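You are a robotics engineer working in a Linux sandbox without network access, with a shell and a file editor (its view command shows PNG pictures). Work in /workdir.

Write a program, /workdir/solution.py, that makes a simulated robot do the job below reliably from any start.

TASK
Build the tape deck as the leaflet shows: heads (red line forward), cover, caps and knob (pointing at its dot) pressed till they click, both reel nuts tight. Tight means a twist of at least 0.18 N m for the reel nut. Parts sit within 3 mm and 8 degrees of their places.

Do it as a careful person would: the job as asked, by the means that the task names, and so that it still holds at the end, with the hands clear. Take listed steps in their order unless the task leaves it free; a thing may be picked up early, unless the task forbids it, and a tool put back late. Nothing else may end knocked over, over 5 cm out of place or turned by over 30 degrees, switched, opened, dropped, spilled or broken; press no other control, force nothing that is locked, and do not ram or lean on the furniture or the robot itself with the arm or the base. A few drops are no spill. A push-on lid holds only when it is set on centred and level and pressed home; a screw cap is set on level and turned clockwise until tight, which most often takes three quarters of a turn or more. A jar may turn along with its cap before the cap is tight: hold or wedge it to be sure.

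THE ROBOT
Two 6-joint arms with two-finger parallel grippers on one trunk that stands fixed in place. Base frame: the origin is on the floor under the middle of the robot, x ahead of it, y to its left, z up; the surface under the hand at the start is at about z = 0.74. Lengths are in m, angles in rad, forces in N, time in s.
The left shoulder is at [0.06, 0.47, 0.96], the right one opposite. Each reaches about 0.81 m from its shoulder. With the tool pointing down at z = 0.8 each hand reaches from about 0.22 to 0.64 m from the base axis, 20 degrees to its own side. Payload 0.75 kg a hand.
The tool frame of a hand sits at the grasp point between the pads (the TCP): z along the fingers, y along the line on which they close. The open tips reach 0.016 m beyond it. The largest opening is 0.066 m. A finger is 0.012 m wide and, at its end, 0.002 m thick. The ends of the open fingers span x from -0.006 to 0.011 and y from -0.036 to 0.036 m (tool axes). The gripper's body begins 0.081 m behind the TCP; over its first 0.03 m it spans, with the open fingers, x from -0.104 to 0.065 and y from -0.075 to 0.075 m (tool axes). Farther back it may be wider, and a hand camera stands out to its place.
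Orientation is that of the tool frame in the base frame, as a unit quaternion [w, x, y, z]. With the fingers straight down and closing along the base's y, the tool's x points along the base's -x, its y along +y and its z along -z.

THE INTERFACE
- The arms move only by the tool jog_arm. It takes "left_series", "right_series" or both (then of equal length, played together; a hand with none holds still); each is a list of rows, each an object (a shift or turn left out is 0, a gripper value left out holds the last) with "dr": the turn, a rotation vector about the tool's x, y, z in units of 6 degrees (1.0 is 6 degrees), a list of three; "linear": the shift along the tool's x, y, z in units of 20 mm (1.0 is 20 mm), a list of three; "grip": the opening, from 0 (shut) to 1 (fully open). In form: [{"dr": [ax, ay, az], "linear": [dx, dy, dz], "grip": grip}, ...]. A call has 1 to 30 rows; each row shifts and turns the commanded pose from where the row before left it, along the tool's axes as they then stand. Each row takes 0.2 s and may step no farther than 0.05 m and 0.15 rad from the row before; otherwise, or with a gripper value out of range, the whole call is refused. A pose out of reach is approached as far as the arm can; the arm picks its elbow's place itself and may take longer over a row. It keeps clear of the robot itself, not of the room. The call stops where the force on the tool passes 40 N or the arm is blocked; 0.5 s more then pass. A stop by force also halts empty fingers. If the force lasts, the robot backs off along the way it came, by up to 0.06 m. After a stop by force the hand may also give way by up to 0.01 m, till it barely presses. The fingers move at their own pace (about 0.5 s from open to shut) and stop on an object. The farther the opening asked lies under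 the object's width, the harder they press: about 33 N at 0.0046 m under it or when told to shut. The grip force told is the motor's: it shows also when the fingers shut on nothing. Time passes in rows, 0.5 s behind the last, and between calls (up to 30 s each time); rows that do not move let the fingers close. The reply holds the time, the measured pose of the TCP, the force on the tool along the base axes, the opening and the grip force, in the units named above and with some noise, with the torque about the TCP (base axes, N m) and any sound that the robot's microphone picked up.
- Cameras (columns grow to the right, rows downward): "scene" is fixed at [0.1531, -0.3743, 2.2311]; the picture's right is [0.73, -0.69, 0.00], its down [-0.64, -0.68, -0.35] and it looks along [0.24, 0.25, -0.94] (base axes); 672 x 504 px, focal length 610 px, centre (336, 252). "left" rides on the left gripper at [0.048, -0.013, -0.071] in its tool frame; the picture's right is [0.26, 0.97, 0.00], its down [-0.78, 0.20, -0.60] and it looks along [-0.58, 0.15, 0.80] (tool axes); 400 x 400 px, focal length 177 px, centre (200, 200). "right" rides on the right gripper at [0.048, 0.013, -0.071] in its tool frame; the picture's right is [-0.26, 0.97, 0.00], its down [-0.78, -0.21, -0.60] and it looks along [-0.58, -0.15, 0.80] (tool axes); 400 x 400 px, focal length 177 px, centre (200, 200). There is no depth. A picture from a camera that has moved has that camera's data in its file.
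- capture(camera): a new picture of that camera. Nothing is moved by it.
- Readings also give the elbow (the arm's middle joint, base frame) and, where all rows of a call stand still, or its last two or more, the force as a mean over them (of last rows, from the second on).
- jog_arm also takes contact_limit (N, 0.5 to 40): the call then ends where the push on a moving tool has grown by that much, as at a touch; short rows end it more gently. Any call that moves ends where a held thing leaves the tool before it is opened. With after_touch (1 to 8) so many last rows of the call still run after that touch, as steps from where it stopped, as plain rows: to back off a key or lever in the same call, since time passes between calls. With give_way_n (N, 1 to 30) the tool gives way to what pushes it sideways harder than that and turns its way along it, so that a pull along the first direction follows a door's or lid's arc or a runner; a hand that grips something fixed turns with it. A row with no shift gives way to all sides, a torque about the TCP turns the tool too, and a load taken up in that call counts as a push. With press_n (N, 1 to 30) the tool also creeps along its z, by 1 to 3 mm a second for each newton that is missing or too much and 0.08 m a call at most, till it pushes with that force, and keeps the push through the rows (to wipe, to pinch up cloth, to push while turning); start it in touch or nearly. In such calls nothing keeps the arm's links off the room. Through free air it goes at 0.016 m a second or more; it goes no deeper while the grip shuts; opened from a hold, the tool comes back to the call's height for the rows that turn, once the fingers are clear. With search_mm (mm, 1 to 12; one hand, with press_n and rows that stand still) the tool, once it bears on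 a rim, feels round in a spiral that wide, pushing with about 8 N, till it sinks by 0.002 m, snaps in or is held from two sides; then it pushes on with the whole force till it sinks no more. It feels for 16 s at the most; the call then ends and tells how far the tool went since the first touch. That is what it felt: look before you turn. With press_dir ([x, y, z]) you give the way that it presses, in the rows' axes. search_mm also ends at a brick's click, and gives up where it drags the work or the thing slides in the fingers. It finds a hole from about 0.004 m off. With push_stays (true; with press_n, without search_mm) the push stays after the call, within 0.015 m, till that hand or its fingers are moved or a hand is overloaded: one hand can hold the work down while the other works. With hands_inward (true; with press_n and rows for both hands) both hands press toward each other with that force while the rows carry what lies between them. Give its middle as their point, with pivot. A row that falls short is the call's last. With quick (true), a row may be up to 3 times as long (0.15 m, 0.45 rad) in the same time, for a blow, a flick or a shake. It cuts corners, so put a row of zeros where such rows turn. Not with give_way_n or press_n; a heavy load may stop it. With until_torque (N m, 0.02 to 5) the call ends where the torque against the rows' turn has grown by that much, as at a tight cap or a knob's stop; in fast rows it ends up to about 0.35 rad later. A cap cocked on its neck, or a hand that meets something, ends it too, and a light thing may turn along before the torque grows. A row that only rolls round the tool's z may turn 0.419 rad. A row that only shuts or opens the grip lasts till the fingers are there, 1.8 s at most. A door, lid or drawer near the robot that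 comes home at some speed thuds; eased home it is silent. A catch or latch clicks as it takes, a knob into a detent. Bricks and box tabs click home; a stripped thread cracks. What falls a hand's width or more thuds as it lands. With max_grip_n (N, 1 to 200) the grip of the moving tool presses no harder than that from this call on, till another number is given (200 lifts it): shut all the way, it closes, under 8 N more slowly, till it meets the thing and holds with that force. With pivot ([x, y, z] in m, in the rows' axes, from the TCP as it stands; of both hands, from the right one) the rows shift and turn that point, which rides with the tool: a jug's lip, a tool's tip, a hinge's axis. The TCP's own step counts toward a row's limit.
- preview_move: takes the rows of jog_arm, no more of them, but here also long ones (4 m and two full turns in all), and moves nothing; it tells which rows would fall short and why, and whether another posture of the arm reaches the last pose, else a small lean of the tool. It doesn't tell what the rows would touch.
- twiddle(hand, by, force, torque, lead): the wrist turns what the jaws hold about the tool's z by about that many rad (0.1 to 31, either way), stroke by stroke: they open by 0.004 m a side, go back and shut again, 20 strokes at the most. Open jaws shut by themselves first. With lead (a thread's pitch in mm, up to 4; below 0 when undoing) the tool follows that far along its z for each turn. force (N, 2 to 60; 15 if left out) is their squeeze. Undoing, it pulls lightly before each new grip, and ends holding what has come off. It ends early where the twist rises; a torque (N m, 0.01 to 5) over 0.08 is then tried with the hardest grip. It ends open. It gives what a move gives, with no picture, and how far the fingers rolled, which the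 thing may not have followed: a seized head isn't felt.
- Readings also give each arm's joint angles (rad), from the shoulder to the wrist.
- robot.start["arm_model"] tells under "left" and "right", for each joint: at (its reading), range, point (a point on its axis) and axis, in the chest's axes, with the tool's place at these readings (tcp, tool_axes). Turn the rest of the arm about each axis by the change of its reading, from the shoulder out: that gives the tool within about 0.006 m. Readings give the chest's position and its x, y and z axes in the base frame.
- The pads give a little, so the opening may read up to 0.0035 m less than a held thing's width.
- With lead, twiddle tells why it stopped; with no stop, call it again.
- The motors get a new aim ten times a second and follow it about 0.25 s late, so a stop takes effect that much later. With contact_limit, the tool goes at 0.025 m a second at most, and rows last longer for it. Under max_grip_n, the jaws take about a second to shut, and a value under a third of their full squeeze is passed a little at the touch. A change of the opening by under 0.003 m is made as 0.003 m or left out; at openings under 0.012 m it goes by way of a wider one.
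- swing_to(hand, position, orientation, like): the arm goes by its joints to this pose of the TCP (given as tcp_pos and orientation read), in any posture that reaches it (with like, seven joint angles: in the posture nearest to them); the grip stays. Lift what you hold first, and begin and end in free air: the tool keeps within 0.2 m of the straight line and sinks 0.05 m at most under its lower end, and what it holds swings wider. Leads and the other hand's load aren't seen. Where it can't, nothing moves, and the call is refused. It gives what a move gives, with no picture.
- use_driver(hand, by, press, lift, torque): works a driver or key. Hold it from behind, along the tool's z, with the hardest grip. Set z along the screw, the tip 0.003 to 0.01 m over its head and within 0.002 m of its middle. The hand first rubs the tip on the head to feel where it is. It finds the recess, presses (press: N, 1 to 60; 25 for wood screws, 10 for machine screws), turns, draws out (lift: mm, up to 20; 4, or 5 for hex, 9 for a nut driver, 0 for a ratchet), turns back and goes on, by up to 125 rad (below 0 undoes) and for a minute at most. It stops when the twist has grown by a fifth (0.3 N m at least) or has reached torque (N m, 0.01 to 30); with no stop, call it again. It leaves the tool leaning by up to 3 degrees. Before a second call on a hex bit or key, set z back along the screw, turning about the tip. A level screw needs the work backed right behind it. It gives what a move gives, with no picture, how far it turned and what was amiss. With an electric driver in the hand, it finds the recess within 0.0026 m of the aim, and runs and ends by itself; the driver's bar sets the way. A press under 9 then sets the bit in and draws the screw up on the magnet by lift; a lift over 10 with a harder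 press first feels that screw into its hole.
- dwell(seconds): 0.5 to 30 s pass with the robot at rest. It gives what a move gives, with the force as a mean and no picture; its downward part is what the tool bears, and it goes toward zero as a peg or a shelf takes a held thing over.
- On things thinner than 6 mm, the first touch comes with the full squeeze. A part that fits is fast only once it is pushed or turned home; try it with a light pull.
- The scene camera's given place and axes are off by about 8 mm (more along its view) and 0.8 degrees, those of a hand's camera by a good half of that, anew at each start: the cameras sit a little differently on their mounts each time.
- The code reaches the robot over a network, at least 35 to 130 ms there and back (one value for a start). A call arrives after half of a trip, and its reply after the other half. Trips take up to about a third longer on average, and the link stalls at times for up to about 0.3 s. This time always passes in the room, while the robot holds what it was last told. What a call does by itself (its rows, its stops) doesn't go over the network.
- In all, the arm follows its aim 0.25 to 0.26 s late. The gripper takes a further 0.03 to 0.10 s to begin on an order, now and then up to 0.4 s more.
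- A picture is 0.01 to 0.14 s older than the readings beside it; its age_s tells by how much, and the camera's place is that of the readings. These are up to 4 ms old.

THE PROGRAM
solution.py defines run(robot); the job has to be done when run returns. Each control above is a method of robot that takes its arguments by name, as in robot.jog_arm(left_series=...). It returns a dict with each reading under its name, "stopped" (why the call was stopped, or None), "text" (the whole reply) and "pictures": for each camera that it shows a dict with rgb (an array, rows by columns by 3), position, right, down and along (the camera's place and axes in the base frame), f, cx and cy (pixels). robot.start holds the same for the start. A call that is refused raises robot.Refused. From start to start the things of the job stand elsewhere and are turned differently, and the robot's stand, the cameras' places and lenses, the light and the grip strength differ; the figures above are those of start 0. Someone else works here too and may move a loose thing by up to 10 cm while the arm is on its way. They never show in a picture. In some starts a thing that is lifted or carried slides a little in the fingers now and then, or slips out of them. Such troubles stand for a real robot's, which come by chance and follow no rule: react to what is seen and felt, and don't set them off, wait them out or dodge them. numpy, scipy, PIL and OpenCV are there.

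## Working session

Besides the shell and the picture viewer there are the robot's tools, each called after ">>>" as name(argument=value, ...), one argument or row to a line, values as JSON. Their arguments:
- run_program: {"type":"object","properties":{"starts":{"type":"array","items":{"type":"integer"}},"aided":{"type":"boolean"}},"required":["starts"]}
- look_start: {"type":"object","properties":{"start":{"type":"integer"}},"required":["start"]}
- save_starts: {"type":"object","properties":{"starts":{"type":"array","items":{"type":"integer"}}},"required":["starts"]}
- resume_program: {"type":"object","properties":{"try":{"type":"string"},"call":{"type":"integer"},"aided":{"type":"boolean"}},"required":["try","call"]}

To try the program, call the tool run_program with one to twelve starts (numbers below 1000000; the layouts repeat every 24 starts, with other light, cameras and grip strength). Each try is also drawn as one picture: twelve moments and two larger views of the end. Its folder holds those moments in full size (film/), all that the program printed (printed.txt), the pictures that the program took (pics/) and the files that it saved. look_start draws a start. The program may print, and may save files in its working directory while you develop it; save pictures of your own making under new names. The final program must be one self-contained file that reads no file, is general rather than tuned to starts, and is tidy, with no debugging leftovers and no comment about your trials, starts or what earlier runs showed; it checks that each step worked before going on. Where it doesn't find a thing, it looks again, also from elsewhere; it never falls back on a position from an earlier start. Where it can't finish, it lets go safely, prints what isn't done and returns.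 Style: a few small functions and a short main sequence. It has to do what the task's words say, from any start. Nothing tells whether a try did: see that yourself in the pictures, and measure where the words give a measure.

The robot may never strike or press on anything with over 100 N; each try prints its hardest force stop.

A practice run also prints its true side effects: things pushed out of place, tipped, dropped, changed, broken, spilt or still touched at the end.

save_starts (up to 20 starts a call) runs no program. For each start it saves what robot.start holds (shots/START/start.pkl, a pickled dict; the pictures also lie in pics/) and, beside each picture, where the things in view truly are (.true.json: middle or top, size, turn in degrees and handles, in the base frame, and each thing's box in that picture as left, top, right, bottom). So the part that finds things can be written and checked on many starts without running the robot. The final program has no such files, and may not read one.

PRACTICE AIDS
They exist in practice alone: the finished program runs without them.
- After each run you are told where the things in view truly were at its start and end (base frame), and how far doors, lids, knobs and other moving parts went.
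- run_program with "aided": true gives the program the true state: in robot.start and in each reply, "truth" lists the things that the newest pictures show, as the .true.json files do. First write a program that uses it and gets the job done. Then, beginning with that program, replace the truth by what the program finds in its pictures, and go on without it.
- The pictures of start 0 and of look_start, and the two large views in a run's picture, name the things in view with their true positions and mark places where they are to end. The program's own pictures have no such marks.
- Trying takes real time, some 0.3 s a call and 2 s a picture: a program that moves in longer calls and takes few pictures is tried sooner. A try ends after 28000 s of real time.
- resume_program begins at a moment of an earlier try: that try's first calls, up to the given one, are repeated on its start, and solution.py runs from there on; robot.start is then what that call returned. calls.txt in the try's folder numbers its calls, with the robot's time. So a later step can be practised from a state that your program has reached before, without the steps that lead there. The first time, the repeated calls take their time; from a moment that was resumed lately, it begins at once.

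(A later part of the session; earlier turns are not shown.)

```bash
cd /workdir && cat src/h_plan.py
```

```text
# ---------------------------------------------------------------- choosing grasps

HOVER = 55 * MM
SPACE = np.array([5, 2.5]) * MM     # room left beside a part by the open fingers: as a rule, and at the least
REGRASP = 2.5
AT_TIP = shift(-TIP_MIDDLE, 0, -TIP)


class Grasps:
    """Tool poses in a part's frame, each with the width that it spans and its cost; at a rim they come from the side."""

    def __init__(self, frames, widths, costs=0., at_rim=False):
        self.frames, self.widths, self.costs, self.at_rim = frames, np.broadcast_to(widths, len(frames)), costs, at_rim


def pitched_grasps(shape, sides):
    """Fingers closing along the y of each side, pitched about that line, and reaching more or less far down."""
    side, pitch, depth = grid(range(len(sides)), np.arange(-180, 180, 7.5 if shape.is_round else 10) * DEG, [-.3, .1, .4, .7])
    frames = sides[side] @ turn(EY, np.pi + pitch) @ shift(z=depth * min(shape.size[2] / 2, .01)) @ AT_TIP
    widths = shape.size[0] if shape.is_round else np.ptp(frames[:, :3, 1] @ shape.hull.T, axis=1)
    return Grasps(frames, widths, .7 - depth + 3 * (abs(frames[:, 2, 1]) > .5) * (1.7 - depth))


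def flank_grasps(kind):
    """Fingers on two opposite flanks."""
    sides = {'knob': turn(EZ, np.arange(0, 360, 15) * DEG), 'cover': shift(z=14 * MM) @ YAWS[[9, 27]]}.get(kind, YAWS[:1])
    if kind.endswith('head'):
        sides = np.r_[YAWS[::9], shift(z=-4 * MM) @ turn(EX, [np.pi / 2, -np.pi / 2])]
    return pitched_grasps(SHAPES[kind], sides)


def edge_grasps(kind):
    """Fingers on two opposite edges of a head."""
    quarters = np.radians([45, 135, 225, 315])
    return pitched_grasps(SHAPES[kind], np.r_[turn(EZ, quarters), turn(EX, quarters), turn(EY, quarters) @ YAWS[9]])


def hub_grasps(kind):
    """The fingertips in two of a reel's windows, as deep as the tape lets them, on either side of its hub."""
    depth = 2 * MM if kind == 'full reel' else 5 * MM
    spin, pitch = grid([0, np.pi], np.arange(-50, 51, 5) * DEG)
    corner = shift(x=5 * MM * np.clip(pitch / (25 * DEG), -1, 1))
    frames = shift(1.2 * depth + MM, 0, 6 * MM - depth) @ turn(EZ, spin) @ turn(EY, np.pi + pitch) @ corner @ AT_TIP
    over_spokes = -pitch * np.cos(spin)
    return Grasps(frames, 42 * MM, 6 * ramp(over_spokes, 20 * DEG, 45 * DEG))


def rim_grasps(level):
    """A reel's rim between the fingers, best at a spoke; at a level reel they slope down to keep the hand off the table."""
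    slopes = [0, 8, 16] * (not level) + [25, 29, 33, 38]
    spin, slope, side = grid(np.arange(-60, 60, 5) * DEG, np.radians(slopes), [np.pi / 2, -np.pi / 2])
    width, depth = 12 * MM * (1 + np.sin(slope)) / np.cos(slope), (12 + 8 * ramp(slope, 25 * DEG, 0)) * MM
    frames = (turn(EZ, np.pi + spin) @ shift(-63.5 * MM, 0, -6 * MM) @ turn(EY, np.pi / 2 + slope)
              @ shift(-width / 2, 0, depth) @ turn(EZ, side) @ AT_TIP)
    return Grasps(frames, width, 3 * slope + ramp(abs(spin), 5 * DEG, 20 * DEG), True)


def rim_holds():
    """How the reel lies between the fingers once it is lifted, its far side drooping a little."""
    frames = shift(-42 * MM, 0, 2 * MM) @ turn(EY, 93 * DEG) @ turn(EZ, [np.pi / 2, -np.pi / 2]) @ AT_TIP
    return Grasps(frames, 12 * MM, at_rim=True)


def fingertip_pushes():
    """The shut fingers with their lowest corner just over a point."""
    pitch, roll = grid(np.arange(-45, 46, 7.5) * DEG, np.radians([-30, -15, 0, 15, 30]))
    frames = shift(z=3 * MM) @ turn(EX, roll) @ turn(EY, np.pi + pitch) @ shift(x=4 * MM * np.sign(pitch)) @ AT_TIP
    return Grasps(frames, 0., 3 * abs(roll))


def spun(pose):
    """The turn about a round part's axis that brings its y level."""
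    return turn(EZ, np.arctan2(pose[2, 1], pose[2, 0]))


def alike(kind, pose):
    """All poses in which the part looks and works the same."""
    if not SHAPES[kind].is_round or kind == 'knob':
        return pose[None]
    if kind in REELS:
        return pose @ YAWS[::12]
    poses = pose @ spun(pose) @ YAWS
    return poses if kind in ONE_WAY_UP or pose[2, 2] > .9 else np.r_[poses, poses @ turn(EX, np.pi)]


class Reaches:
    """How the arm can get at a part in each of some poses with each of some grasps."""

    def __init__(self, arm, poses, grasps, room, slantwise=False, load=None):
        """The hand comes and goes from above or, if it may, slantwise along its fingers; load is the part's hull."""
        self.arm, self.grasps, self.poses, self.room = arm, grasps, poses, room
        size = len(poses), len(grasps.frames)
        self.cost, self.q = np.full(size, np.inf), np.zeros(size + (6,), np.float32)
        self.way, self.space = np.zeros(size + (3,), np.float32), np.zeros(size)
        steep = (poses[:, 2, :3] @ grasps.frames[:, :3, 2].T < -.42) & (abs(poses[:, 2, :3] @ grasps.frames[:, :3, 1].T) < .55)
        wrists = grasps.frames[:, :3, 3] - HAND * grasps.frames[:, :3, 2]
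        near = np.array([norm(place(pose, wrists) - arm.cal[:3], axis=1) < norm(ELBOW) + FOREARM + .01 for pose in poses])
        options = np.argwhere(near & (steep | grasps.at_rim))
        for batch in np.array_split(options, len(options) // 1000 + 1):
            for slanted_way in [True] if grasps.at_rim else [False, True][:1 + slantwise]:
                self.consider(*batch.T, slanted_way, load)

    def posture(self, tools, ways):
        """The better wrist posture for each tool pose and the way to it, with its cost."""
        q = self.arm.solve(tools)
        cost = strain(q)
        for way in [ways, EZ][:1 + self.grasps.at_rim]:
            over = self.arm.solve(frame(p=HOVER * way) @ tools)
            cost = np.maximum(cost, strain(over)) + np.where(abs(q - over).max(-1) < .7, 0, np.inf)
        return q[np.arange(len(q)), cost.argmin(1)], cost.min(1)

    def leeway(self, tools, ways, width, loads):
        """The space that the fingers have beside the part on their way; zero where something is in that way."""
        room, i, space = self.room, np.arange(len(tools)), np.zeros(len(tools))
        for height in (0, .01, .02, .035, HOVER):
            lift = frame(p=height * ways[i])
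            free = room.fingers(lift @ tools[i], OPEN if height == HOVER else width + 2 * SPACE[1])
            if height in (0, HOVER):
                free = np.minimum(free, room.clearance(lift @ tools[i], width))
            if loads is not None and height:
                free = np.minimum(free, room.above(place(lift, loads[i]), 0).min(-1))
            i = i[free > MM]
        roomy = np.min([room.fingers(frame(p=h * ways[i]) @ tools[i], width + 2 * SPACE[0], 2) for h in (0, .015)], 0) > MM
        space[i] = np.where(roomy, *SPACE)
        return space

    def consider(self, p, g, slantwise, load):
        tools = self.poses[p] @ self.grasps.frames[g]
        ways = -tools[:, :3, 2] if slantwise else np.broadcast_to(EZ, (len(p), 3))
        q, cost = self.posture(tools, ways)
        if not self.grasps.at_rim:
            gaze = angle_between(-tools[:, 2, :3], self.arm.mount()[:3, 2])
            cost += 2.4 * (1 + tools[:, 2, 2]) + 4 * abs(tools[:, 2, 1]) + .3 * gaze ** 2 + slantwise
        space = np.zeros(len(p))
        for width in np.unique(self.grasps.widths.round(4)):
            i = np.nonzero((cost < self.cost[p, g]) & (abs(self.grasps.widths[g] - width) < 1e-4))[0]
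            space[i] = self.leeway(tools[i], ways[i], width, None if load is None else place(self.poses[p[i]], load))
        cost += np.select([space == SPACE[0], space > 0], [0, 1.2], np.inf)
        cost[space > 0] += ramp(self.room.body(tools[space > 0], 6), .012, 0)
        i = cost < self.cost[p, g]
        self.cost[p[i], g[i]], self.q[p[i], g[i]], self.way[p[i], g[i]], self.space[p[i], g[i]] = cost[i], q[i], ways[i], space[i]

    def best(self, extra=0.):
        """The cheapest move, given what else each pose or grasp costs."""
        total = self.cost + extra
        return Move(self, np.unravel_index(total.argmin(), total.shape), total.min())


class Move:
    """One way for an arm to get at a part; the empty hand comes and goes along way."""

    def __init__(self, reaches, index, cost):
        self.arm, self.cost, self.pose, self.q = reaches.arm, cost, reaches.poses[index[0]].copy(), np.float64(reaches.q[index])
        self.grasp, self.width = reaches.grasps.frames[index[1]], reaches.grasps.widths[index[1]]
        self.way, self.opening = reaches.way[index], self.width + 2 * reaches.space[index]
        self.at_rim = reaches.grasps.at_rim

    def tool(self, offset=np.zeros(3)):
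        return frame(p=offset) @ self.pose @ self.grasp


def cheapest(moves):
    return min(moves, key=lambda move: move.cost)


def free_places(part, room, arms, yaws):
    """Spots to put a part down, near it or within both arms' reach, and at which yaws it has room; nuts and reels stay off the deck."""
    half = part.shape.size[:2] / 2 + 5 * MM
    x, y = grid(np.arange(room.edge, .2, .01), np.arange(-.6, .61, .01))
    spots = np.c_[x, y, np.where(over_deck(np.c_[x, y]) & (part.kind not in REELS + ('reel nut',)), 0, TABLE)]
    footprints = place(yaws, box_points(*np.c_[-half, half] / MM, (0, 0), 10))
    level = np.array([(abs(room.above(spots[:, None] + F, 2)) < MM).all(1) & (x + F[:, 0].min() > room.edge + .012)
                      for F in footprints]).T
    crowding = sum(ramp(room.above(spots[:, None] + circle(half[0] + r, 20), 2), 0, -r - .005).mean(1) for r in (.005, .02, .04))
    left, right = (np.maximum(norm(spots[:, :2] - arm.cal[:2], axis=1), .5) for arm in arms)
    distances = [norm(spots[:, :2] - part.middle[:2], axis=1), np.maximum(left, right) + over_deck(spots),
                 np.maximum(left, right + .06), np.maximum(left + .06, right), np.maximum(left, right) + ~over_deck(spots)]
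    chosen = np.unique([np.where(level.any(1), d + .25 * crowding - .03 * level.mean(1), np.inf).argmin() for d in distances])
    return spots[chosen], level[chosen]


def stop_ways(part):
    """The ways in which a part may be put down between two grasps, upright first."""
    ways = rests(part.kind)
    if part.kind.endswith('head'):
        return [ways[1], *ways[3:]]
    if part.pose[2, 2] > .9 or part.kind in REELS:
        return ways[:1]
    spin = inv(spun(part.pose)) if part.kind == 'knob' else np.eye(4)
    return ways[:1] + [lying(part.shape, turn(EY, angle) @ spin) for angle in (np.pi / 2, -np.pi / 2)]


class Plan:
    """The cheapest ways to bring a part to its goal, putting it down between grasps where one grasp won't do."""

    def __init__(self, arms, part, step, room, whim=0., by_rim=False):
        """With whim, chance has a say among grasps that are nearly as good as the best."""
        self.arms, self.part, self.room, self.whim, self.stops = arms, part, room, whim, None
        self.grasps = hub_grasps(part.kind) if part.kind in REELS else flank_grasps(part.kind)
        self.goals = [shift(z=h) @ step.poses for h in step.releases]
        if by_rim:
            self.grasps, self.goals = rim_holds(), [shift(z=h * MM) @ step.poses for h in (11.5, 12.5, 13.5)]
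        self.onward = {arm: self.to_goal(arm, self.grasps, self.goals[::2])[0] for arm in arms}

    def to_goal(self, arm, grasps, goals):
        """What it costs each grasp to end at the goal or just above it, and the best move of all."""
        options = [(Reaches(arm, poses, grasps, self.room), 250 * (poses[0, 2, 3] - goals[0][0, 2, 3])) for poses in goals]
        return np.min([r.cost.min(0) + extra for r, extra in options], 0), cheapest(r.best(extra) for r, extra in options)

    def add_stops(self):
        """Works out, for places to put the part down, what it costs to go on from them."""
        ways, yaws = stop_ways(self.part), YAWS[::2]
        spots, level = free_places(self.part, self.room, self.arms, yaws)
        self.stops = np.concatenate([frame(p=spot) @ yaws @ way for spot in spots for way in ways])
        self.cramped = np.where(np.repeat(level, len(ways), 0), 0, np.inf).reshape(-1, 1)
        costs = {arm: Reaches(arm, self.stops, self.grasps, self.room).cost + self.cramped for arm in self.arms}
        for _ in range(3):
            self.after = REGRASP + np.min([(costs[a] + self.grasps.costs + self.onward[a]).min(1) for a in self.arms], 0)
            if len(self.goals[0]) > 1:
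                upright = self.after.reshape(-1, len(yaws))[::len(ways)]
                upright[:] = upright.min(1, keepdims=True)
            for arm in self.arms:
                self.onward[arm] = np.minimum(self.onward[arm], (costs[arm] + self.after[:, None]).min(0))

    def first_move(self):
        part, grasps = self.part, rim_grasps(self.part.on_stand()) if self.grasps.at_rim else self.grasps
        loose = part.shape.hull if part.middle[2] < TRAY + 2 * MM else None
        reaches = [Reaches(arm, alike(part.kind, part.pose), grasps, self.room, loose is not None, loose) for arm in self.arms]
        chance = self.whim * RANDOM.random(reaches[0].cost.shape) ** .1
        while True:
            move = cheapest(r.best(grasps.costs + chance + np.resize(self.onward[r.arm], len(grasps.frames))) for r in reaches)
            if self.stops is not None or grasps.at_rim or move.cost < 2 + REGRASP:
                break
            self.add_stops()
        return move

    def edge_move(self):
        """The best grasp for putting aside a head whose flanks are out of reach."""
        part, grasps, moves = self.part, edge_grasps(self.part.kind), []
        for arm in self.arms:
            onward = (Reaches(arm, self.stops, grasps, self.room).cost + self.cramped + self.after[:, None]).min(0)
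            reaches = Reaches(arm, part.pose[None], grasps, self.room, True, part.shape.hull)
            moves.append(reaches.best(grasps.costs + onward + self.whim * RANDOM.random(len(onward))))
        return cheapest(moves)

    def to_stop(self, arm, held):
        if self.stops is None:
            self.add_stops()
        after = np.minimum(self.after, 30)[:, None] + self.cramped
        return cheapest(Reaches(arm, shift(z=h) @ self.stops, held, self.room).best(after + 250 * h) for h in (0, 1.5 * MM, 3 * MM))

    def next_move(self, move, finish=True):
        """Where to take the part that is held as in that move, and whether that is its goal."""
        held = Grasps(move.grasp[None], move.width, at_rim=move.at_rim)
        final = best = self.to_goal(move.arm, held, self.goals)[1]
        if not held.at_rim and (final.cost > 2 + REGRASP or self.stops is not None or not finish):
            best = cheapest([self.to_stop(move.arm, held)] + [final] * finish)
        if np.isinf(best.cost):
            raise Trouble(f'no place for the {self.part.kind}')
        return best, best is final


def touch_moves(arms, part, room, whim, offsets):
    """The cheapest ways to set the shut fingertips down at each of some offsets from the middle of a part's top."""
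    pushes, moves = fingertip_pushes(), []
    for arm, spot in product(arms, np.r_[part.middle[:2], part.top()] + offsets):
        reaches = Reaches(arm, frame(p=spot) @ YAWS, pushes, room, len(offsets) > 1)
        cost = reaches.cost + pushes.costs
        order = np.argsort(cost + whim * RANDOM.random(cost.shape), axis=None)[:min(40, np.isfinite(cost).sum())]
        moves += [Move(reaches, index, cost[index]) for index in zip(*np.unravel_index(order, cost.shape))]
    if not moves:
        raise Unreachable('there is no way to get at it')
    return moves


def drag_touches(plan, whole_room):
    """Ways to set the shut fingertips on a part, or down beside it."""
    part = plan.part
    moves = touch_moves(plan.arms, part, plan.room, 5, np.r_[[[0, 0, 0]], circle(.22 * part.shape.size[0], 8)])
    hull, around = place(part.pose, part.shape.hull) - part.middle, circle(1, 24)
    for gap in (.012, .024):
        spots = around * ((around @ hull.T).max(1)[:, None] + gap) + (2 * MM - np.ptp(hull[:, 2])) * EZ
        with suppress(Unreachable):
            moves += touch_moves(plan.arms, part, whole_room, 5, spots)
    return moves


def run_up(part, move, ways):
    """How far the fingertips go along each of some ways before they meet the part."""
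    return np.maximum((ways @ (place(part.pose, part.shape.hull) - move.pose[:3, 3]).T).min(-1) - 5 * MM, 0)


def drag_costs(plan, move, offsets):
    """What it costs to shift the part by each offset from one touch: best from behind it, worst from its middle, where it may tip."""
    part, room, ways = plan.part, plan.room, unit(offsets[:, 0])
    costs, spot = np.full(offsets.shape[:2], np.inf), move.pose[:3, 3] - part.middle
    i = (ways @ spot < MM) & (abs(np.cross(ways, spot)[:, 2]) < .23 * part.shape.size[0])
    tools = frame(p=offsets[i] + (ways[i] * run_up(part, move, ways[i])[:, None])[:, None]) @ move.tool()
    free = ((room.fingers(tools, 0) > 2 * MM) & (room.body(tools) > 7 * MM)
            & (abs(move.arm.solve(tools) - move.q).max(-1) < .8).any(-1))
    cost = move.cost + 6 * ramp(room.body(tools, 6), .025, .005) + 3 * ramp(ways[i] @ spot, -4 * MM, 0)[:, None] + 3 * (spot[2] > 0)
    costs[i] = np.where(free, cost, np.inf)
    return costs


def best_drag(plan, whole_room, whim):
    """A touch, and a free shift of the part from there that makes it easiest to grasp; with whim, chance has a say."""
    part, room, offsets = plan.part, plan.room, circle(1, 24)[:, None] * np.arange(1, 16)[:, None] * .01
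    moves, middles = drag_touches(plan, whole_room), part.middle + offsets
    open_ground = ((room.above(offsets[:, :, None] + place(part.pose, .7 * part.shape.hull), 0) > 0).all(-1)
                   & (room.above(middles + .03 * unit(offsets), 0) < .03) & (middles[..., 0] > room.edge + .04))
    costs = np.maximum.accumulate(np.where(open_ground, [drag_costs(plan, move, offsets) for move in moves], np.inf), 2)[..., 2::3]
    possible = np.isfinite(costs).any(0)
    ends, costs = offsets[:, 2::3][possible], costs[:, possible]
    if not len(ends):
        raise Unreachable('it is hemmed in')
    poses = np.concatenate(frame(p=ends)[:, None] @ alike(part.kind, part.pose)[::3])
    ease = sum(np.exp(-(Reaches(arm, poses, plan.grasps, room).cost + plan.onward[arm]) / 2) for arm in plan.arms)
    ease = ease.reshape(len(ends), -1).sum(1)
    if ease.any():
        worth = np.log(ease + 1e-30) - 15 * norm(ends, axis=1) - .5 * costs.min(0)
    else:
        worth = .5 * norm(ends, axis=1) - norm(part.middle + ends - moves[0].arm.cal[:3], axis=1)
    best = np.argmax(worth + whim * RANDOM.random(len(ends)))
    return moves[np.argmin(costs[:, best] + whim * RANDOM.random(len(moves)))], ends[best]


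def turning_move(arms, poses, room):
    """The cheapest grasp on the knob that can follow it through all these poses."""
    grasps, moves = flank_grasps('knob'), []
    for reaches in (Reaches(arm, poses, grasps, room) for arm in arms):
        smooth = abs(np.diff(reaches.q, axis=0)).max((0, 2)) < .3
        first = (np.arange(len(poses)) == 0)[:, None]
        moves.append(reaches.best(np.where(first & smooth, reaches.cost.max(0) + grasps.costs, np.inf)))
    if np.isinf(cheapest(moves).cost):
        raise Trouble('no way to turn the knob')
    return cheapest(moves)


def pulling_move(arm, spindle, room):
    """The cheapest grasp low on a spindle, best with one finger before it and one behind it."""
    grasps, poses = flank_grasps('spindle'), frame(p=np.r_[spindle, 15] * MM) @ YAWS
    move = Reaches(arm, poses, grasps, room).best(3 * grasps.costs + 5 * abs(poses[:, :1, 0]))
    if np.isinf(move.cost):
        raise Unreachable('no way to slide the deck')
    return move


def screw_stroke(arms, pose, room):
    """The longest clockwise sweep round a nut, as the move that begins it and the joint angles along it."""
    grasps, options = flank_grasps('reel nut'), []
    poses = pose @ YAWS[::-1]
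    for arm in arms:
        reaches = Reaches(arm, poses, grasps, room)
        for first, g in np.argwhere(np.isfinite(reaches.cost)):
            turns = (first + np.arange(13)) % len(poses)
            q, cost = reaches.q[turns, g], reaches.cost[turns, g]
            steps = np.argmin(np.r_[np.isfinite(cost[1:]) & (abs(np.diff(q, axis=0)).max(1) < .45), False])
            if steps:
                options.append((cost[:steps + 1].mean() + 2 * grasps.costs[g] + 20 / steps, reaches, (first, g), steps))
    if not options:
        raise Trouble('no way to turn the nut')
    cost, reaches, index, steps = min(options, key=lambda option: option[0])
    return Move(reaches, index, cost), steps * 10 * DEG
```

```bash
cd /workdir && cat src/e_kinds.py src/g_scene.py
```

```text
# ---------------------------------------------------------------- what the parts look like (sizes in mm)

def circle(radius, count=20):
    a = np.arange(count) * 2 * np.pi / count
    return np.c_[np.cos(a), np.sin(a), 0 * a] * radius


def rows(*columns):
    """Table whose columns are points, directions or numbers, repeated where only one is given."""
    columns = [np.atleast_2d(np.asarray(c, np.float32)) for c in columns]
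    count = max(len(c) for c in columns)
    return np.hstack([np.broadcast_to(c, (count, c.shape[1])) for c in columns])


class Shape:
    """Edges (point, piece, the two faces' normals, worth inside the outline) and painted spots (point, normal, area)."""

    def __init__(self, size, paint, is_round, mirror=False):
        """A mirror shows its paint only where it reflects what is above."""
        self.size, self.paint, self.is_round, self.mirror = np.array(size) * MM, paint, is_round, mirror
        self.edges, self.spots = np.zeros((0, 13), np.float32), {}
        half = np.array(size) / 2
        self.scale = np.sqrt(size[0] * size[1]) * MM
        if is_round:
            self.hull = np.r_[circle(half[0], 12) + half[2] * EZ, circle(half[0], 12) - half[2] * EZ] * MM
        else:
            self.hull = box_points(*np.c_[-half, half])

    def edge(self, points, pieces, one, other, worth=1.):
        self.edges = np.r_[self.edges, rows(points * MM, pieces * MM, one, other, worth)]
        return self

    def spot(self, paint, points, normal, area, neutral=.5):
        """Adds spots that count for a pose where the paint shows more than neutral, else against it."""
        points = np.atleast_2d(points)
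        new = rows(points * MM, normal, area * MM ** 2 / len(points), neutral)
        self.spots[paint] = np.r_[self.spots.get(paint, new[:0]), new]
        return self

    def ring(self, radius, z, normal, other, worth=1., count=20):
        around = circle(1, count)
        return self.edge(around * radius + z * EZ, np.cross(EZ, around) * radius * 2 * np.pi / count, normal, other, worth)

    def band(self, paint, inner, outer, z, normal, worth=1., neutral=.5, count=10):
        radii = np.sqrt(inner ** 2 + (outer ** 2 - inner ** 2) * np.array([.2, .65]))
        points = np.r_[circle(radii[0], count), place(turn(EZ, np.pi / count), circle(radii[1], count))] + z * EZ
        return self.spot(paint, points, normal, worth * np.pi * (outer ** 2 - inner ** 2), neutral)


def cylinder(diameter, height, paint, holes=(0, 0), hub=0, mirror=False):
    """A round part with holes of these diameters in top and bottom."""
    shape, r, around = Shape((diameter, diameter, height), paint, True, mirror), diameter / 2, circle(1)
    for up, hole in zip((EZ, -EZ), holes):
        z = up[2] * height / 2
        shape.ring(r, z, up, around, .7).band(paint, max(hole, hub) / 2 + .5, r, z, up)
        if hole:
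            shape.ring(hole / 2, z, up, up, count=10).band('hole', 0, hole * .4, z, up, 3, .3, 2)
        if hub:
            shape.ring(hub / 2, z, up, up, count=10).band('brass', hole / 2 + 1, hub / 2, z, up, 2, count=5)
        before, after = (place(turn(EZ, a), around) for a in (-np.pi / 20, np.pi / 20))
        shape.edge(around * r + z / 2 * EZ, EZ * height / 2, before, after, 0)
        shape.spot(paint, around[::2] * r + z / 2 * EZ, around[::2], np.pi * r * height)
    return shape


def cuboid(size, paint, bevel=0., mirror=False, count=5):
    shape, half = Shape(size, paint, False, mirror), np.array(size) / 2
    t = (np.arange(count)[:, None] + .5) / count * 2 - 1
    for a, b, c in (np.roll(np.eye(3), k, 0) for k in range(3)):
        for i, j in ((1, 1), (1, -1), (-1, 1), (-1, -1)):
            shape.edge((i * a + j * b + t * c) * (half - .3 * bevel), 2 * c * half / count, i * a, j * b, .5)
        u, v = np.array(grid([-.65, 0, .65], [-.65, 0, .65]))[..., None]
        for i in (1, -1):
            shape.spot(paint, (u * a + v * b + i * c) * half, i * c, 4 * (a @ half) * (b @ half))
    return shape


def painted_line(shape, paint, start, end, normal, worth):
    """A thin line that stands out from what is beside it."""
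    points = np.linspace(start, end, 6)
    beside = 3.5 * unit(np.cross(normal, np.subtract(end, start)))
    shape.spot(paint, points, normal, worth, .15)
    return shape.spot(paint, np.r_[points + beside, points - beside], normal, -worth, 0)


def head(paint, mirror=False):
    shape = cuboid((22, 20, 20), paint, 2, mirror)
    painted_line(shape, 'red', (-10, 0, 10), (-2, 0, 10), EZ, 200)
    painted_line(shape, 'red', (-11, 0, -7), (-11, 0, 9), -EX, 300)
    plug = cuboid((8, 12, 8), 'green').spots['green']
    shape.spot('green', plug[:, :3] / MM - 14 * EZ, plug[:, 3:6], 1000, 0)
    shape.hull = np.r_[shape.hull, box_points((-4, 4), (-6, 6), (-18, -17))]
    return shape


def knob():
    return painted_line(cylinder(25, 17, 'black', (0, 5)), 'white', (2, 0, 9), (12, 0, 9), EZ, 300)


def cover():
    """A box that is open below and at the front: one sees into its hollow, and past it where it lacks an edge."""
    shape, hollow = cuboid((48, 124.5, 35), 'teal', count=8), cuboid((44.5, 117.5, 31.5), 'teal', count=8).edges
    shape.edges[(shape.edges[:, 0] < -23 * MM) & (shape.edges[:, 2] < -17 * MM), :3] += [0, 0, 31.5 * MM]
    points, faces = hollow[:, :3] / MM - [1.75, 0, 1.75], (hollow[:, 6:9] + hollow[:, 9:12]) * [1, 0, 1]
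    openings = np.minimum(faces, 0)
    rims, corners = (openings.sum(1) == -1) & (points[:, 2] < 13), openings.sum(1) == 0
    for i, normals, worth in ((rims, openings, 1), (corners, unit(-faces), .5)):
        shape.edge(points[i], hollow[i, 3:6] / MM, normals[i], normals[i], worth)
    spots, gap = shape.spots['teal'], np.stack(grid([-20, -13], np.linspace(-45, 45, 5), [-14, -9]), -1)
    spots[spots[:, 3] < -.5, 0], spots[spots[:, 5] < -.5, 2] = 20.5 * MM, 14 * MM
    spots[spots[:, 3] + spots[:, 5] < -.5, 6] /= 2
    return shape.spot('teal', gap, unit(EZ - EX), -3000).spot('teal', gap, unit(EX - EZ), -3000)


def reel(paint):
    """A hub and a rim joined by three spokes, the first along x."""
    shape = Shape((127, 127, 12), paint, True)
    shape.ring(63.7, 6, EZ, circle(1, 40), count=40).ring(3.4, 6, EZ, EZ, count=10).ring(63.7, -6, -EZ, circle(1, 40), count=40)
    shape.band(paint, 55, 63, 6, EZ, 2, count=20).band(paint, 6, 21, 6, EZ, 2)
    radii = np.linspace(26, 50, 4)[:, None]
    for spoke in (0, 120, 240):
        ways = turn(EZ, (spoke + np.array([-18.5, 18.5, -9, 9, 32, 50, 70, 88])) * DEG)[:, :3, 0]
        for way in ways[:2]:
            shape.edge(radii * way + 6 * EZ, 8 * way, EZ, EZ, .6)
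        for radius in (22, 54):
            shape.edge(radius * ways[4:] + 6 * EZ, np.cross(EZ, ways[4:]) * radius * .36, EZ, EZ, .6)
        shape.spot(paint, (radii[1::2] * ways[2:4, None]).reshape(-1, 3) + 6 * EZ, EZ, 1200)
        shape.spot(paint, (radii[1:3] * ways[5:7, None]).reshape(-1, 3) + 6 * EZ, EZ, -1200)
    return shape


SHAPES = {
    'full reel': reel('steel'), 'empty reel': reel('blue'), 'cover': cover(),
    'reel table': cylinder(49.3, 16, 'black', (8, 8)), 'reel nut': cylinder(28, 18, 'red', (0, 8)),
    'cap': cylinder(15.6, 13, 'green', (0, 5)), 'guide roller': cylinder(26.6, 14, 'steel', (5.4, 5.4), mirror=True),
    'pinch roller': cylinder(31.4, 14, 'black', (4.6, 4.6), 15.3), 'spacer': cylinder(16.3, 10, 'brass', (4.6, 4.6), mirror=True),
    'knob': knob(),
    'erase head': head('black'), 'record head': head('brass', True), 'play head': head('steel'),
    'left tray': cuboid((119, 189, 12), 'pine', count=8), 'right tray': cuboid((119, 209, 12), 'pine', count=8),
    'leaflet': cuboid((297, 420, 1), 'steel', count=12), 'stand': cylinder(72, 36, 'pine'), 'spindle': cylinder(14, 20, 'steel')}


# ---------------------------------------------------------------- the things on the table

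COUNTS = {'spacer': 3, 'cap': 3, 'guide roller': 2, 'reel table': 2, 'reel nut': 2}
TRAYS, REELS = ('left tray', 'right tray'), ('full reel', 'empty reel')
FIXTURES, LARGE = TRAYS + ('leaflet', 'stand', 'spindle'), REELS + ('cover', 'reel table')
SMALL = tuple(kind for kind in SHAPES if kind not in FIXTURES + LARGE)
PEGS = {'left tray': [(-29, 72), (-29, 27), (-29, -17)], 'right tray': [(30, 80), (30, 28), (30, -26)]}
TRAY, STAND = TABLE + 12 * MM, TABLE + 36 * MM
YAWS = turn(EZ, np.arange(36) * 10 * DEG)
LIKELY, SURE = .45, .5      # agreement of a part with pictures from afar and from close by
UNSEEN = [block((-300, 300), (-700, 700), 0)] + [block((200 + 25 * i, 600), (-330, 330), -25 + 45 * i) for i in range(6)]


def over_deck(points, margin=0.):
    return (abs(points[..., :2]) < PLATE + margin).all(-1)


class Part:
    def __init__(self, kind, pose, score=1.):
        self.kind, self.shape, self.pose, self.score = kind, SHAPES[kind], pose, score
        self.checked = self.fitted = False

    @property
    def middle(self):
        return self.pose[:3, 3]

    def top(self):
        return place(self.pose, self.shape.hull)[:, 2].max()

    def merit(self):
        """Of two parts seen in one place, the one that explains more."""
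        return (self.score - .2) * self.shape.scale ** .5

    def outlines(self):
        """Point sets that stand for the part in a Room."""
        if self.kind == 'leaflet':
            return [place(self.pose, box_points((x, x + 50), (-220, 220), (0, 10), 1000)) for x in range(-160, 140, 50)]
        if self.kind in TRAYS:
            return [place(self.pose, P) for P in [self.shape.hull] + [disc(*peg, 3, 12) for peg in PEGS[self.kind]]]
        if self.on_stand():
            return self.stand().outlines()
        return [place(self.pose, P) for P in np.split(self.shape.hull, [8] if self.kind.endswith('head') else [])]

    def on_stand(self):
        return self.kind in REELS and STAND < self.middle[2] < STAND + .012 and self.pose[2, 2] > .97

    def stand(self):
        return Part('stand', shift(*self.middle[:2], (TABLE + STAND) / 2))

    def covers(self, points, margin=0.):
        """Whether points lie within the part's outline."""
        local = abs(place(inv(self.pose), points))
        if self.shape.is_round:
            local[..., 0], local[..., 1] = norm(local[..., :2], axis=-1), 0
        return (local < self.shape.size / 2 + margin).all(-1)

    def overlaps(self, other):
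        return ((self.kind in FIXTURES) == (other.kind in FIXTURES)
                and (self.covers(other.middle, 3 * MM) or other.covers(self.middle, 3 * MM)))


def missing(parts, kinds=LARGE + SMALL):
    return [kind for kind in kinds if sum(p.kind == kind for p in parts) < COUNTS.get(kind, 1)]


def room_of(parts, more=(), edge=TABLE_EDGE):
    roofs = [(p.middle.tolist(), 64 * MM, 6.5 * MM) for p in parts if p.on_stand()]
    return Room(DECK + [points for p in parts for points in p.outlines()] + list(more), roofs, edge)


def lying(shape, R):
    """The shape turned by R, with its lowest point at height zero."""
    return shift(z=-place(R, shape.hull)[:, 2].min()) @ R


def rests(kind):
    """The ways in which a kind of thing lies on a level surface."""
    shape, upright, flipped, side = SHAPES[kind], np.eye(4), turn(EX, np.pi), turn(EX, np.pi / 2)
    if kind == 'leaflet':
        return [lying(shape, turn(EY, -60 * DEG))]
    if kind in FIXTURES + REELS + ('cover',):
        return [lying(shape, upright)]
    if kind.endswith('head'):
        return [shift(z=10 * MM)] + [lying(shape, R) for R in (upright, flipped, *(side @ YAWS[::9]))]
    if kind == 'knob':
        return [lying(shape, R) for R in (upright, flipped, *(side @ YAWS[::9]))]
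    return [lying(shape, R) for R in ((upright, flipped, side) if kind in ONE_WAY_UP else (upright, side))]


def leanings(kind):
    """Ways in which a reel or a small round part may lean on something, or the cover may have tipped over."""
    if kind == 'cover':
        return [lying(SHAPES[kind], R) for R in np.r_[turn(EX, [np.pi / 2, -np.pi / 2]), turn(EY, np.arange(30, 360, 30) * DEG)]]
    tilts = (20, 35, 55) if kind in SMALL + REELS and SHAPES[kind].is_round else ()
    return [lying(SHAPES[kind], turn(EX, tilt * DEG) @ spin) for tilt in tilts for spin in YAWS[:12 if kind in REELS else 1:4]]


def all_ways(kind):
    return rests(kind) + leanings(kind)


def floors(kind, spot, parts):
    """Heights of what a thing at that spot may lie on."""
    if kind in FIXTURES:
        return [TABLE]
    lowest = [0.] if over_deck(spot, .005) else [STAND, TABLE] if kind in REELS else [TABLE]
    return lowest + [p.top() for p in parts if p.kind in TRAYS + LARGE and p.covers(np.r_[spot[:2], p.middle[2]], .015)]


def possible(spot, parts):
    """Whether a thing can lie there: not off the table, within the deck, or under or behind the leaflet."""
    leaflets = [(spot - p.middle, p.pose[:3, 1]) for p in parts if p.kind == 'leaflet']
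    return not (spot[0] < TABLE_EDGE + .005 or (spot[2] < 0 and over_deck(spot, [0, .01]))
                or any(abs(offset @ along) < .235 and offset @ np.cross(along, EZ) > -.09 for offset, along in leaflets))


def resting_starts(kind, spot, parts, ways):
    """For each of some ways to lie at a spot, poses to start a search from; only a tray has holes for plugs."""
    yaws = YAWS[np.arange(-2, 3)] if kind in FIXTURES else YAWS
    return [shift(*spot[:2], z) @ yaws @ way for z in floors(kind, spot, parts) for way in ways
            if abs(z - TRAY) < MM or place(way, SHAPES[kind].hull)[:, 2].min() > -MM]


def sight(picture, points, parts):
    """How well a picture shows the points: from nearby, from above, and not behind fingers, deck, reels or leaflet."""
    ray = picture.camera[:3, 3] - points

    def at_height(z):
        return points + ray * (z - points[..., 2:]) / ray[..., 2:]
    hidden = over_deck(at_height(0), .004) & (points[..., 2] < 0)
    for reel in (p for p in parts if p.on_stand()):
        hidden |= reel.covers(at_height(reel.middle[2])) & (points[..., 2] < STAND)
    for leaflet in (p for p in parts if p.kind == 'leaflet'):
        (_, aside, ahead), way = np.moveaxis(place(inv(leaflet.pose), points), -1, 0), ray @ leaflet.pose[:3, :3]
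        hidden |= (ahead < .03) & (abs(aside + (.03 - ahead) * way[..., 1] / np.maximum(way[..., 2], .01)) < .25)
    steep = np.maximum(ray[..., 2], 0) / norm(ray, axis=-1)
    return sample(picture.free, picture.project(points)) * ~hidden * steep ** 4 / (ray * ray).sum(-1)


def best_views(pictures, point, parts, count=4):
    worth = np.array([sight(p, point[None], parts)[0] for p in pictures])
    return [pictures[i] for i in np.argsort(-worth)[:count] if worth[i] > .08 * worth.max()]


class Overview:
    """Pictures laid together over the table, to tell where a paint shows."""
    CELL = 3 * MM

    def __init__(self, pictures, parts, deck_too):
        self.pictures, self.parts, self.looks = pictures, parts, {}
        x, y = np.meshgrid(np.arange(-.27, .4, self.CELL), np.arange(-.7, .76, self.CELL), indexing='ij')
        self.points = np.stack([x, y, 0 * x], -1)
        deck = over_deck(self.points, .004)
        self.points[..., 2] = np.where(deck, 0, TABLE)
        self.grounds = [~deck & (x > TABLE_EDGE + .005)] + [deck] * deck_too

    def evidence(self, paint, height):
        if height not in self.looks:
            points = self.points + height * EZ
            self.looks[height] = [(np.float32(p.project(points)), np.float32(sight(p, points, self.parts))) for p in self.pictures]
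        shown = sum(sample(layer(p, paint, 2), uv) * worth for p, (uv, worth) in zip(self.pictures, self.looks[height]))
        return shown / (1000 * sum(worth for _, worth in self.looks[height]) + 500)

    def patches(self, paint, size, heights, count):
        """The spots where a patch of that paint and size stands out most from the table or from the deck."""
        size, maps = size / self.CELL, [self.evidence(paint, h) for h in heights]
        for ground in self.grounds:
            contrasts = [abs(m - np.median(m[ground])) * ground for m in maps]
            blobs = np.max([cv2.GaussianBlur(c, (0, 0), .3 * size) - cv2.GaussianBlur(c, (0, 0), .6 * size) for c in contrasts], 0)
            peaks = np.argwhere((blobs == cv2.dilate(blobs, np.ones((int(size * .6) * 2 + 1,) * 2))) & (blobs > .04))
            yield from (self.points[i] + heights[0] * EZ for i in sorted(map(tuple, peaks), key=lambda i: -blobs[i])[:count])

    def candidates(self, kind):
        shape = SHAPES[kind]
        if kind not in SMALL:
            return self.patches(shape.paint, shape.scale, (.048, .015) if kind in REELS else (.024,), 5)
        spots = []
        for paint in {'black': ('black', 'steel', 'brass'), 'steel': ('steel', 'black')}.get(shape.paint, [shape.paint]):
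            for new in self.patches(paint, .02, (.012, .024), 14 if paint == shape.paint else 10):
                if all(norm(new - old) > .01 for old in spots):
                    spots.append(new)
        return spots

    def sightings(self, kind, ways):
        """Likely places of a kind of thing that lies in one of these ways, as parts, the best first."""
        for picture in self.pictures:
            picture.forget_paints()
        spots = [s for s in self.candidates(kind) if not any(p.covers(s) for p in self.parts if p.kind not in FIXTURES)]
        found, distinct = [guess(kind, best_views(self.pictures, s, self.parts), s, self.parts, ways) for s in spots], []
        for part in sorted(filter(None, found), key=lambda part: -part.score):
            if possible(part.middle, self.parts) and not any(part.overlaps(p) for p in self.parts + distinct):
                distinct.append(part)
        return distinct


def guess(kind, pictures, spot, parts, ways):
    """A part of that kind near the spot, if the pictures allow for one."""
    if pictures:
        starts, doubt = np.concatenate(resting_starts(kind, spot, parts, ways)), .002 + .1 * SHAPES[kind].scale
        pose, score = search(SHAPES[kind], pictures[:2], starts, [doubt, doubt, 0, 0, 0, .1], max(400, 4 * len(starts)), 4)
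        if score > .5 * LIKELY:
            starts[:, :2, 3] = pose[:2, 3]
            return Part(kind, *search(SHAPES[kind], pictures, starts, [doubt / 2, doubt / 2, 0, 0, 0, .1], 900))


def find_leaflet(pictures):
    views = best_views(pictures, np.array([.3, 0, 0]), [])
    starts = shift(.37, 0, TABLE) @ rests('leaflet')[0]
    return Part('leaflet', *search(SHAPES['leaflet'], views, starts[None], [.04, .07, 0, 0, 0, .25], 3000, 14))


def take_stock(pictures, parts):
    """Adds to the parts the things that the pictures show, the plainest kinds first."""
    for kinds, ways in ((TRAYS, rests), (LARGE, rests), (('reel nut', 'cap'), rests), (SMALL, rests), (SMALL, all_ways)):
        overview = Overview(pictures, parts, False)
        found = [new for kind in missing(parts, kinds) for new in overview.sightings(kind, ways(kind))]
        for new in sorted(found, key=Part.merit, reverse=True):
            if new.score > LIKELY and missing(parts, [new.kind]) and not any(new.overlaps(p) for p in parts):
                parts.append(new)


def tilt(pose, other):
    """Angle between the ways up of two poses, as seen from the part."""
    return angle_between(pose[2, :3], other[2, :3])


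def locate(kind, pictures, spot, parts):
    """A part near a spot: lying in one of its ways, or leaning if that fits clearly better."""
    def fits(ways, parts):
        found = [search(shape, pictures, starts, [4 * MM, 4 * MM, 0, 0, 0, .1], 700, 7) for starts in resting_starts(kind, spot, parts, ways)]
        return [pose for pose, _ in sorted(found, key=lambda f: -f[1])]
    shape = SHAPES[kind]
    poses = fits(rests(kind), parts)
    level = max((Part(kind, *search(shape, pictures, pose[None], [MM, MM, 0, 0, 0, .05], 300)) for pose in poses[:3]), key=Part.merit)
    starts = np.array(poses[:4])
    starts[:, :3, 3] = level.middle
    tipped, doubt = fits(leanings(kind), parts if kind in LARGE else []), max(2 * MM, .06 * shape.scale)
    trials = [(starts, .4), (tipped[:2], .1)] + [([pose], .15) for pose in tipped[:5] if kind in LARGE]
    leaning = max((Part(kind, *search(shape, pictures, np.array(s), [doubt] * 3 + [angle] * 3, 1800, 12))
                   for s, angle in trials if len(s)), key=Part.merit)
    ground = room_of(parts).above(leaning.middle + circle(shape.size.max() / 2 + 2 * MM), 0)
    gain = .06 if np.ptp(ground) > 2 * MM else .2
    part = leaning if leaning.score > level.score + gain and tilt(leaning.pose, level.pose) > 9 * DEG else level
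    part.pose = orient(kind, part.pose, pictures)
    return part


def identify(kind, pictures, spot, parts):
    """The part at a spot: of the expected kind, unless another kind explains the pictures clearly better."""
    part = locate(kind, pictures, spot, parts)
    others = missing([p for p in parts if p.fitted], SMALL) if kind in SMALL else []
    ways = rests if part.score > .9 else all_ways
    rivals = [guess(other, pictures, spot, parts, ways(other)) for other in others if other != kind]
    say('identify', kind, '%.2f' % part.score, [(r.kind, round(float(r.score), 2)) for r in rivals if r and r.overlaps(part)])
    rivals = [r for r in rivals if r and r.overlaps(part) and r.score > SURE and r.merit() > 1.15 * part.merit()]
    return locate(max(rivals, key=Part.merit).kind, pictures, spot, parts) if rivals else part
```

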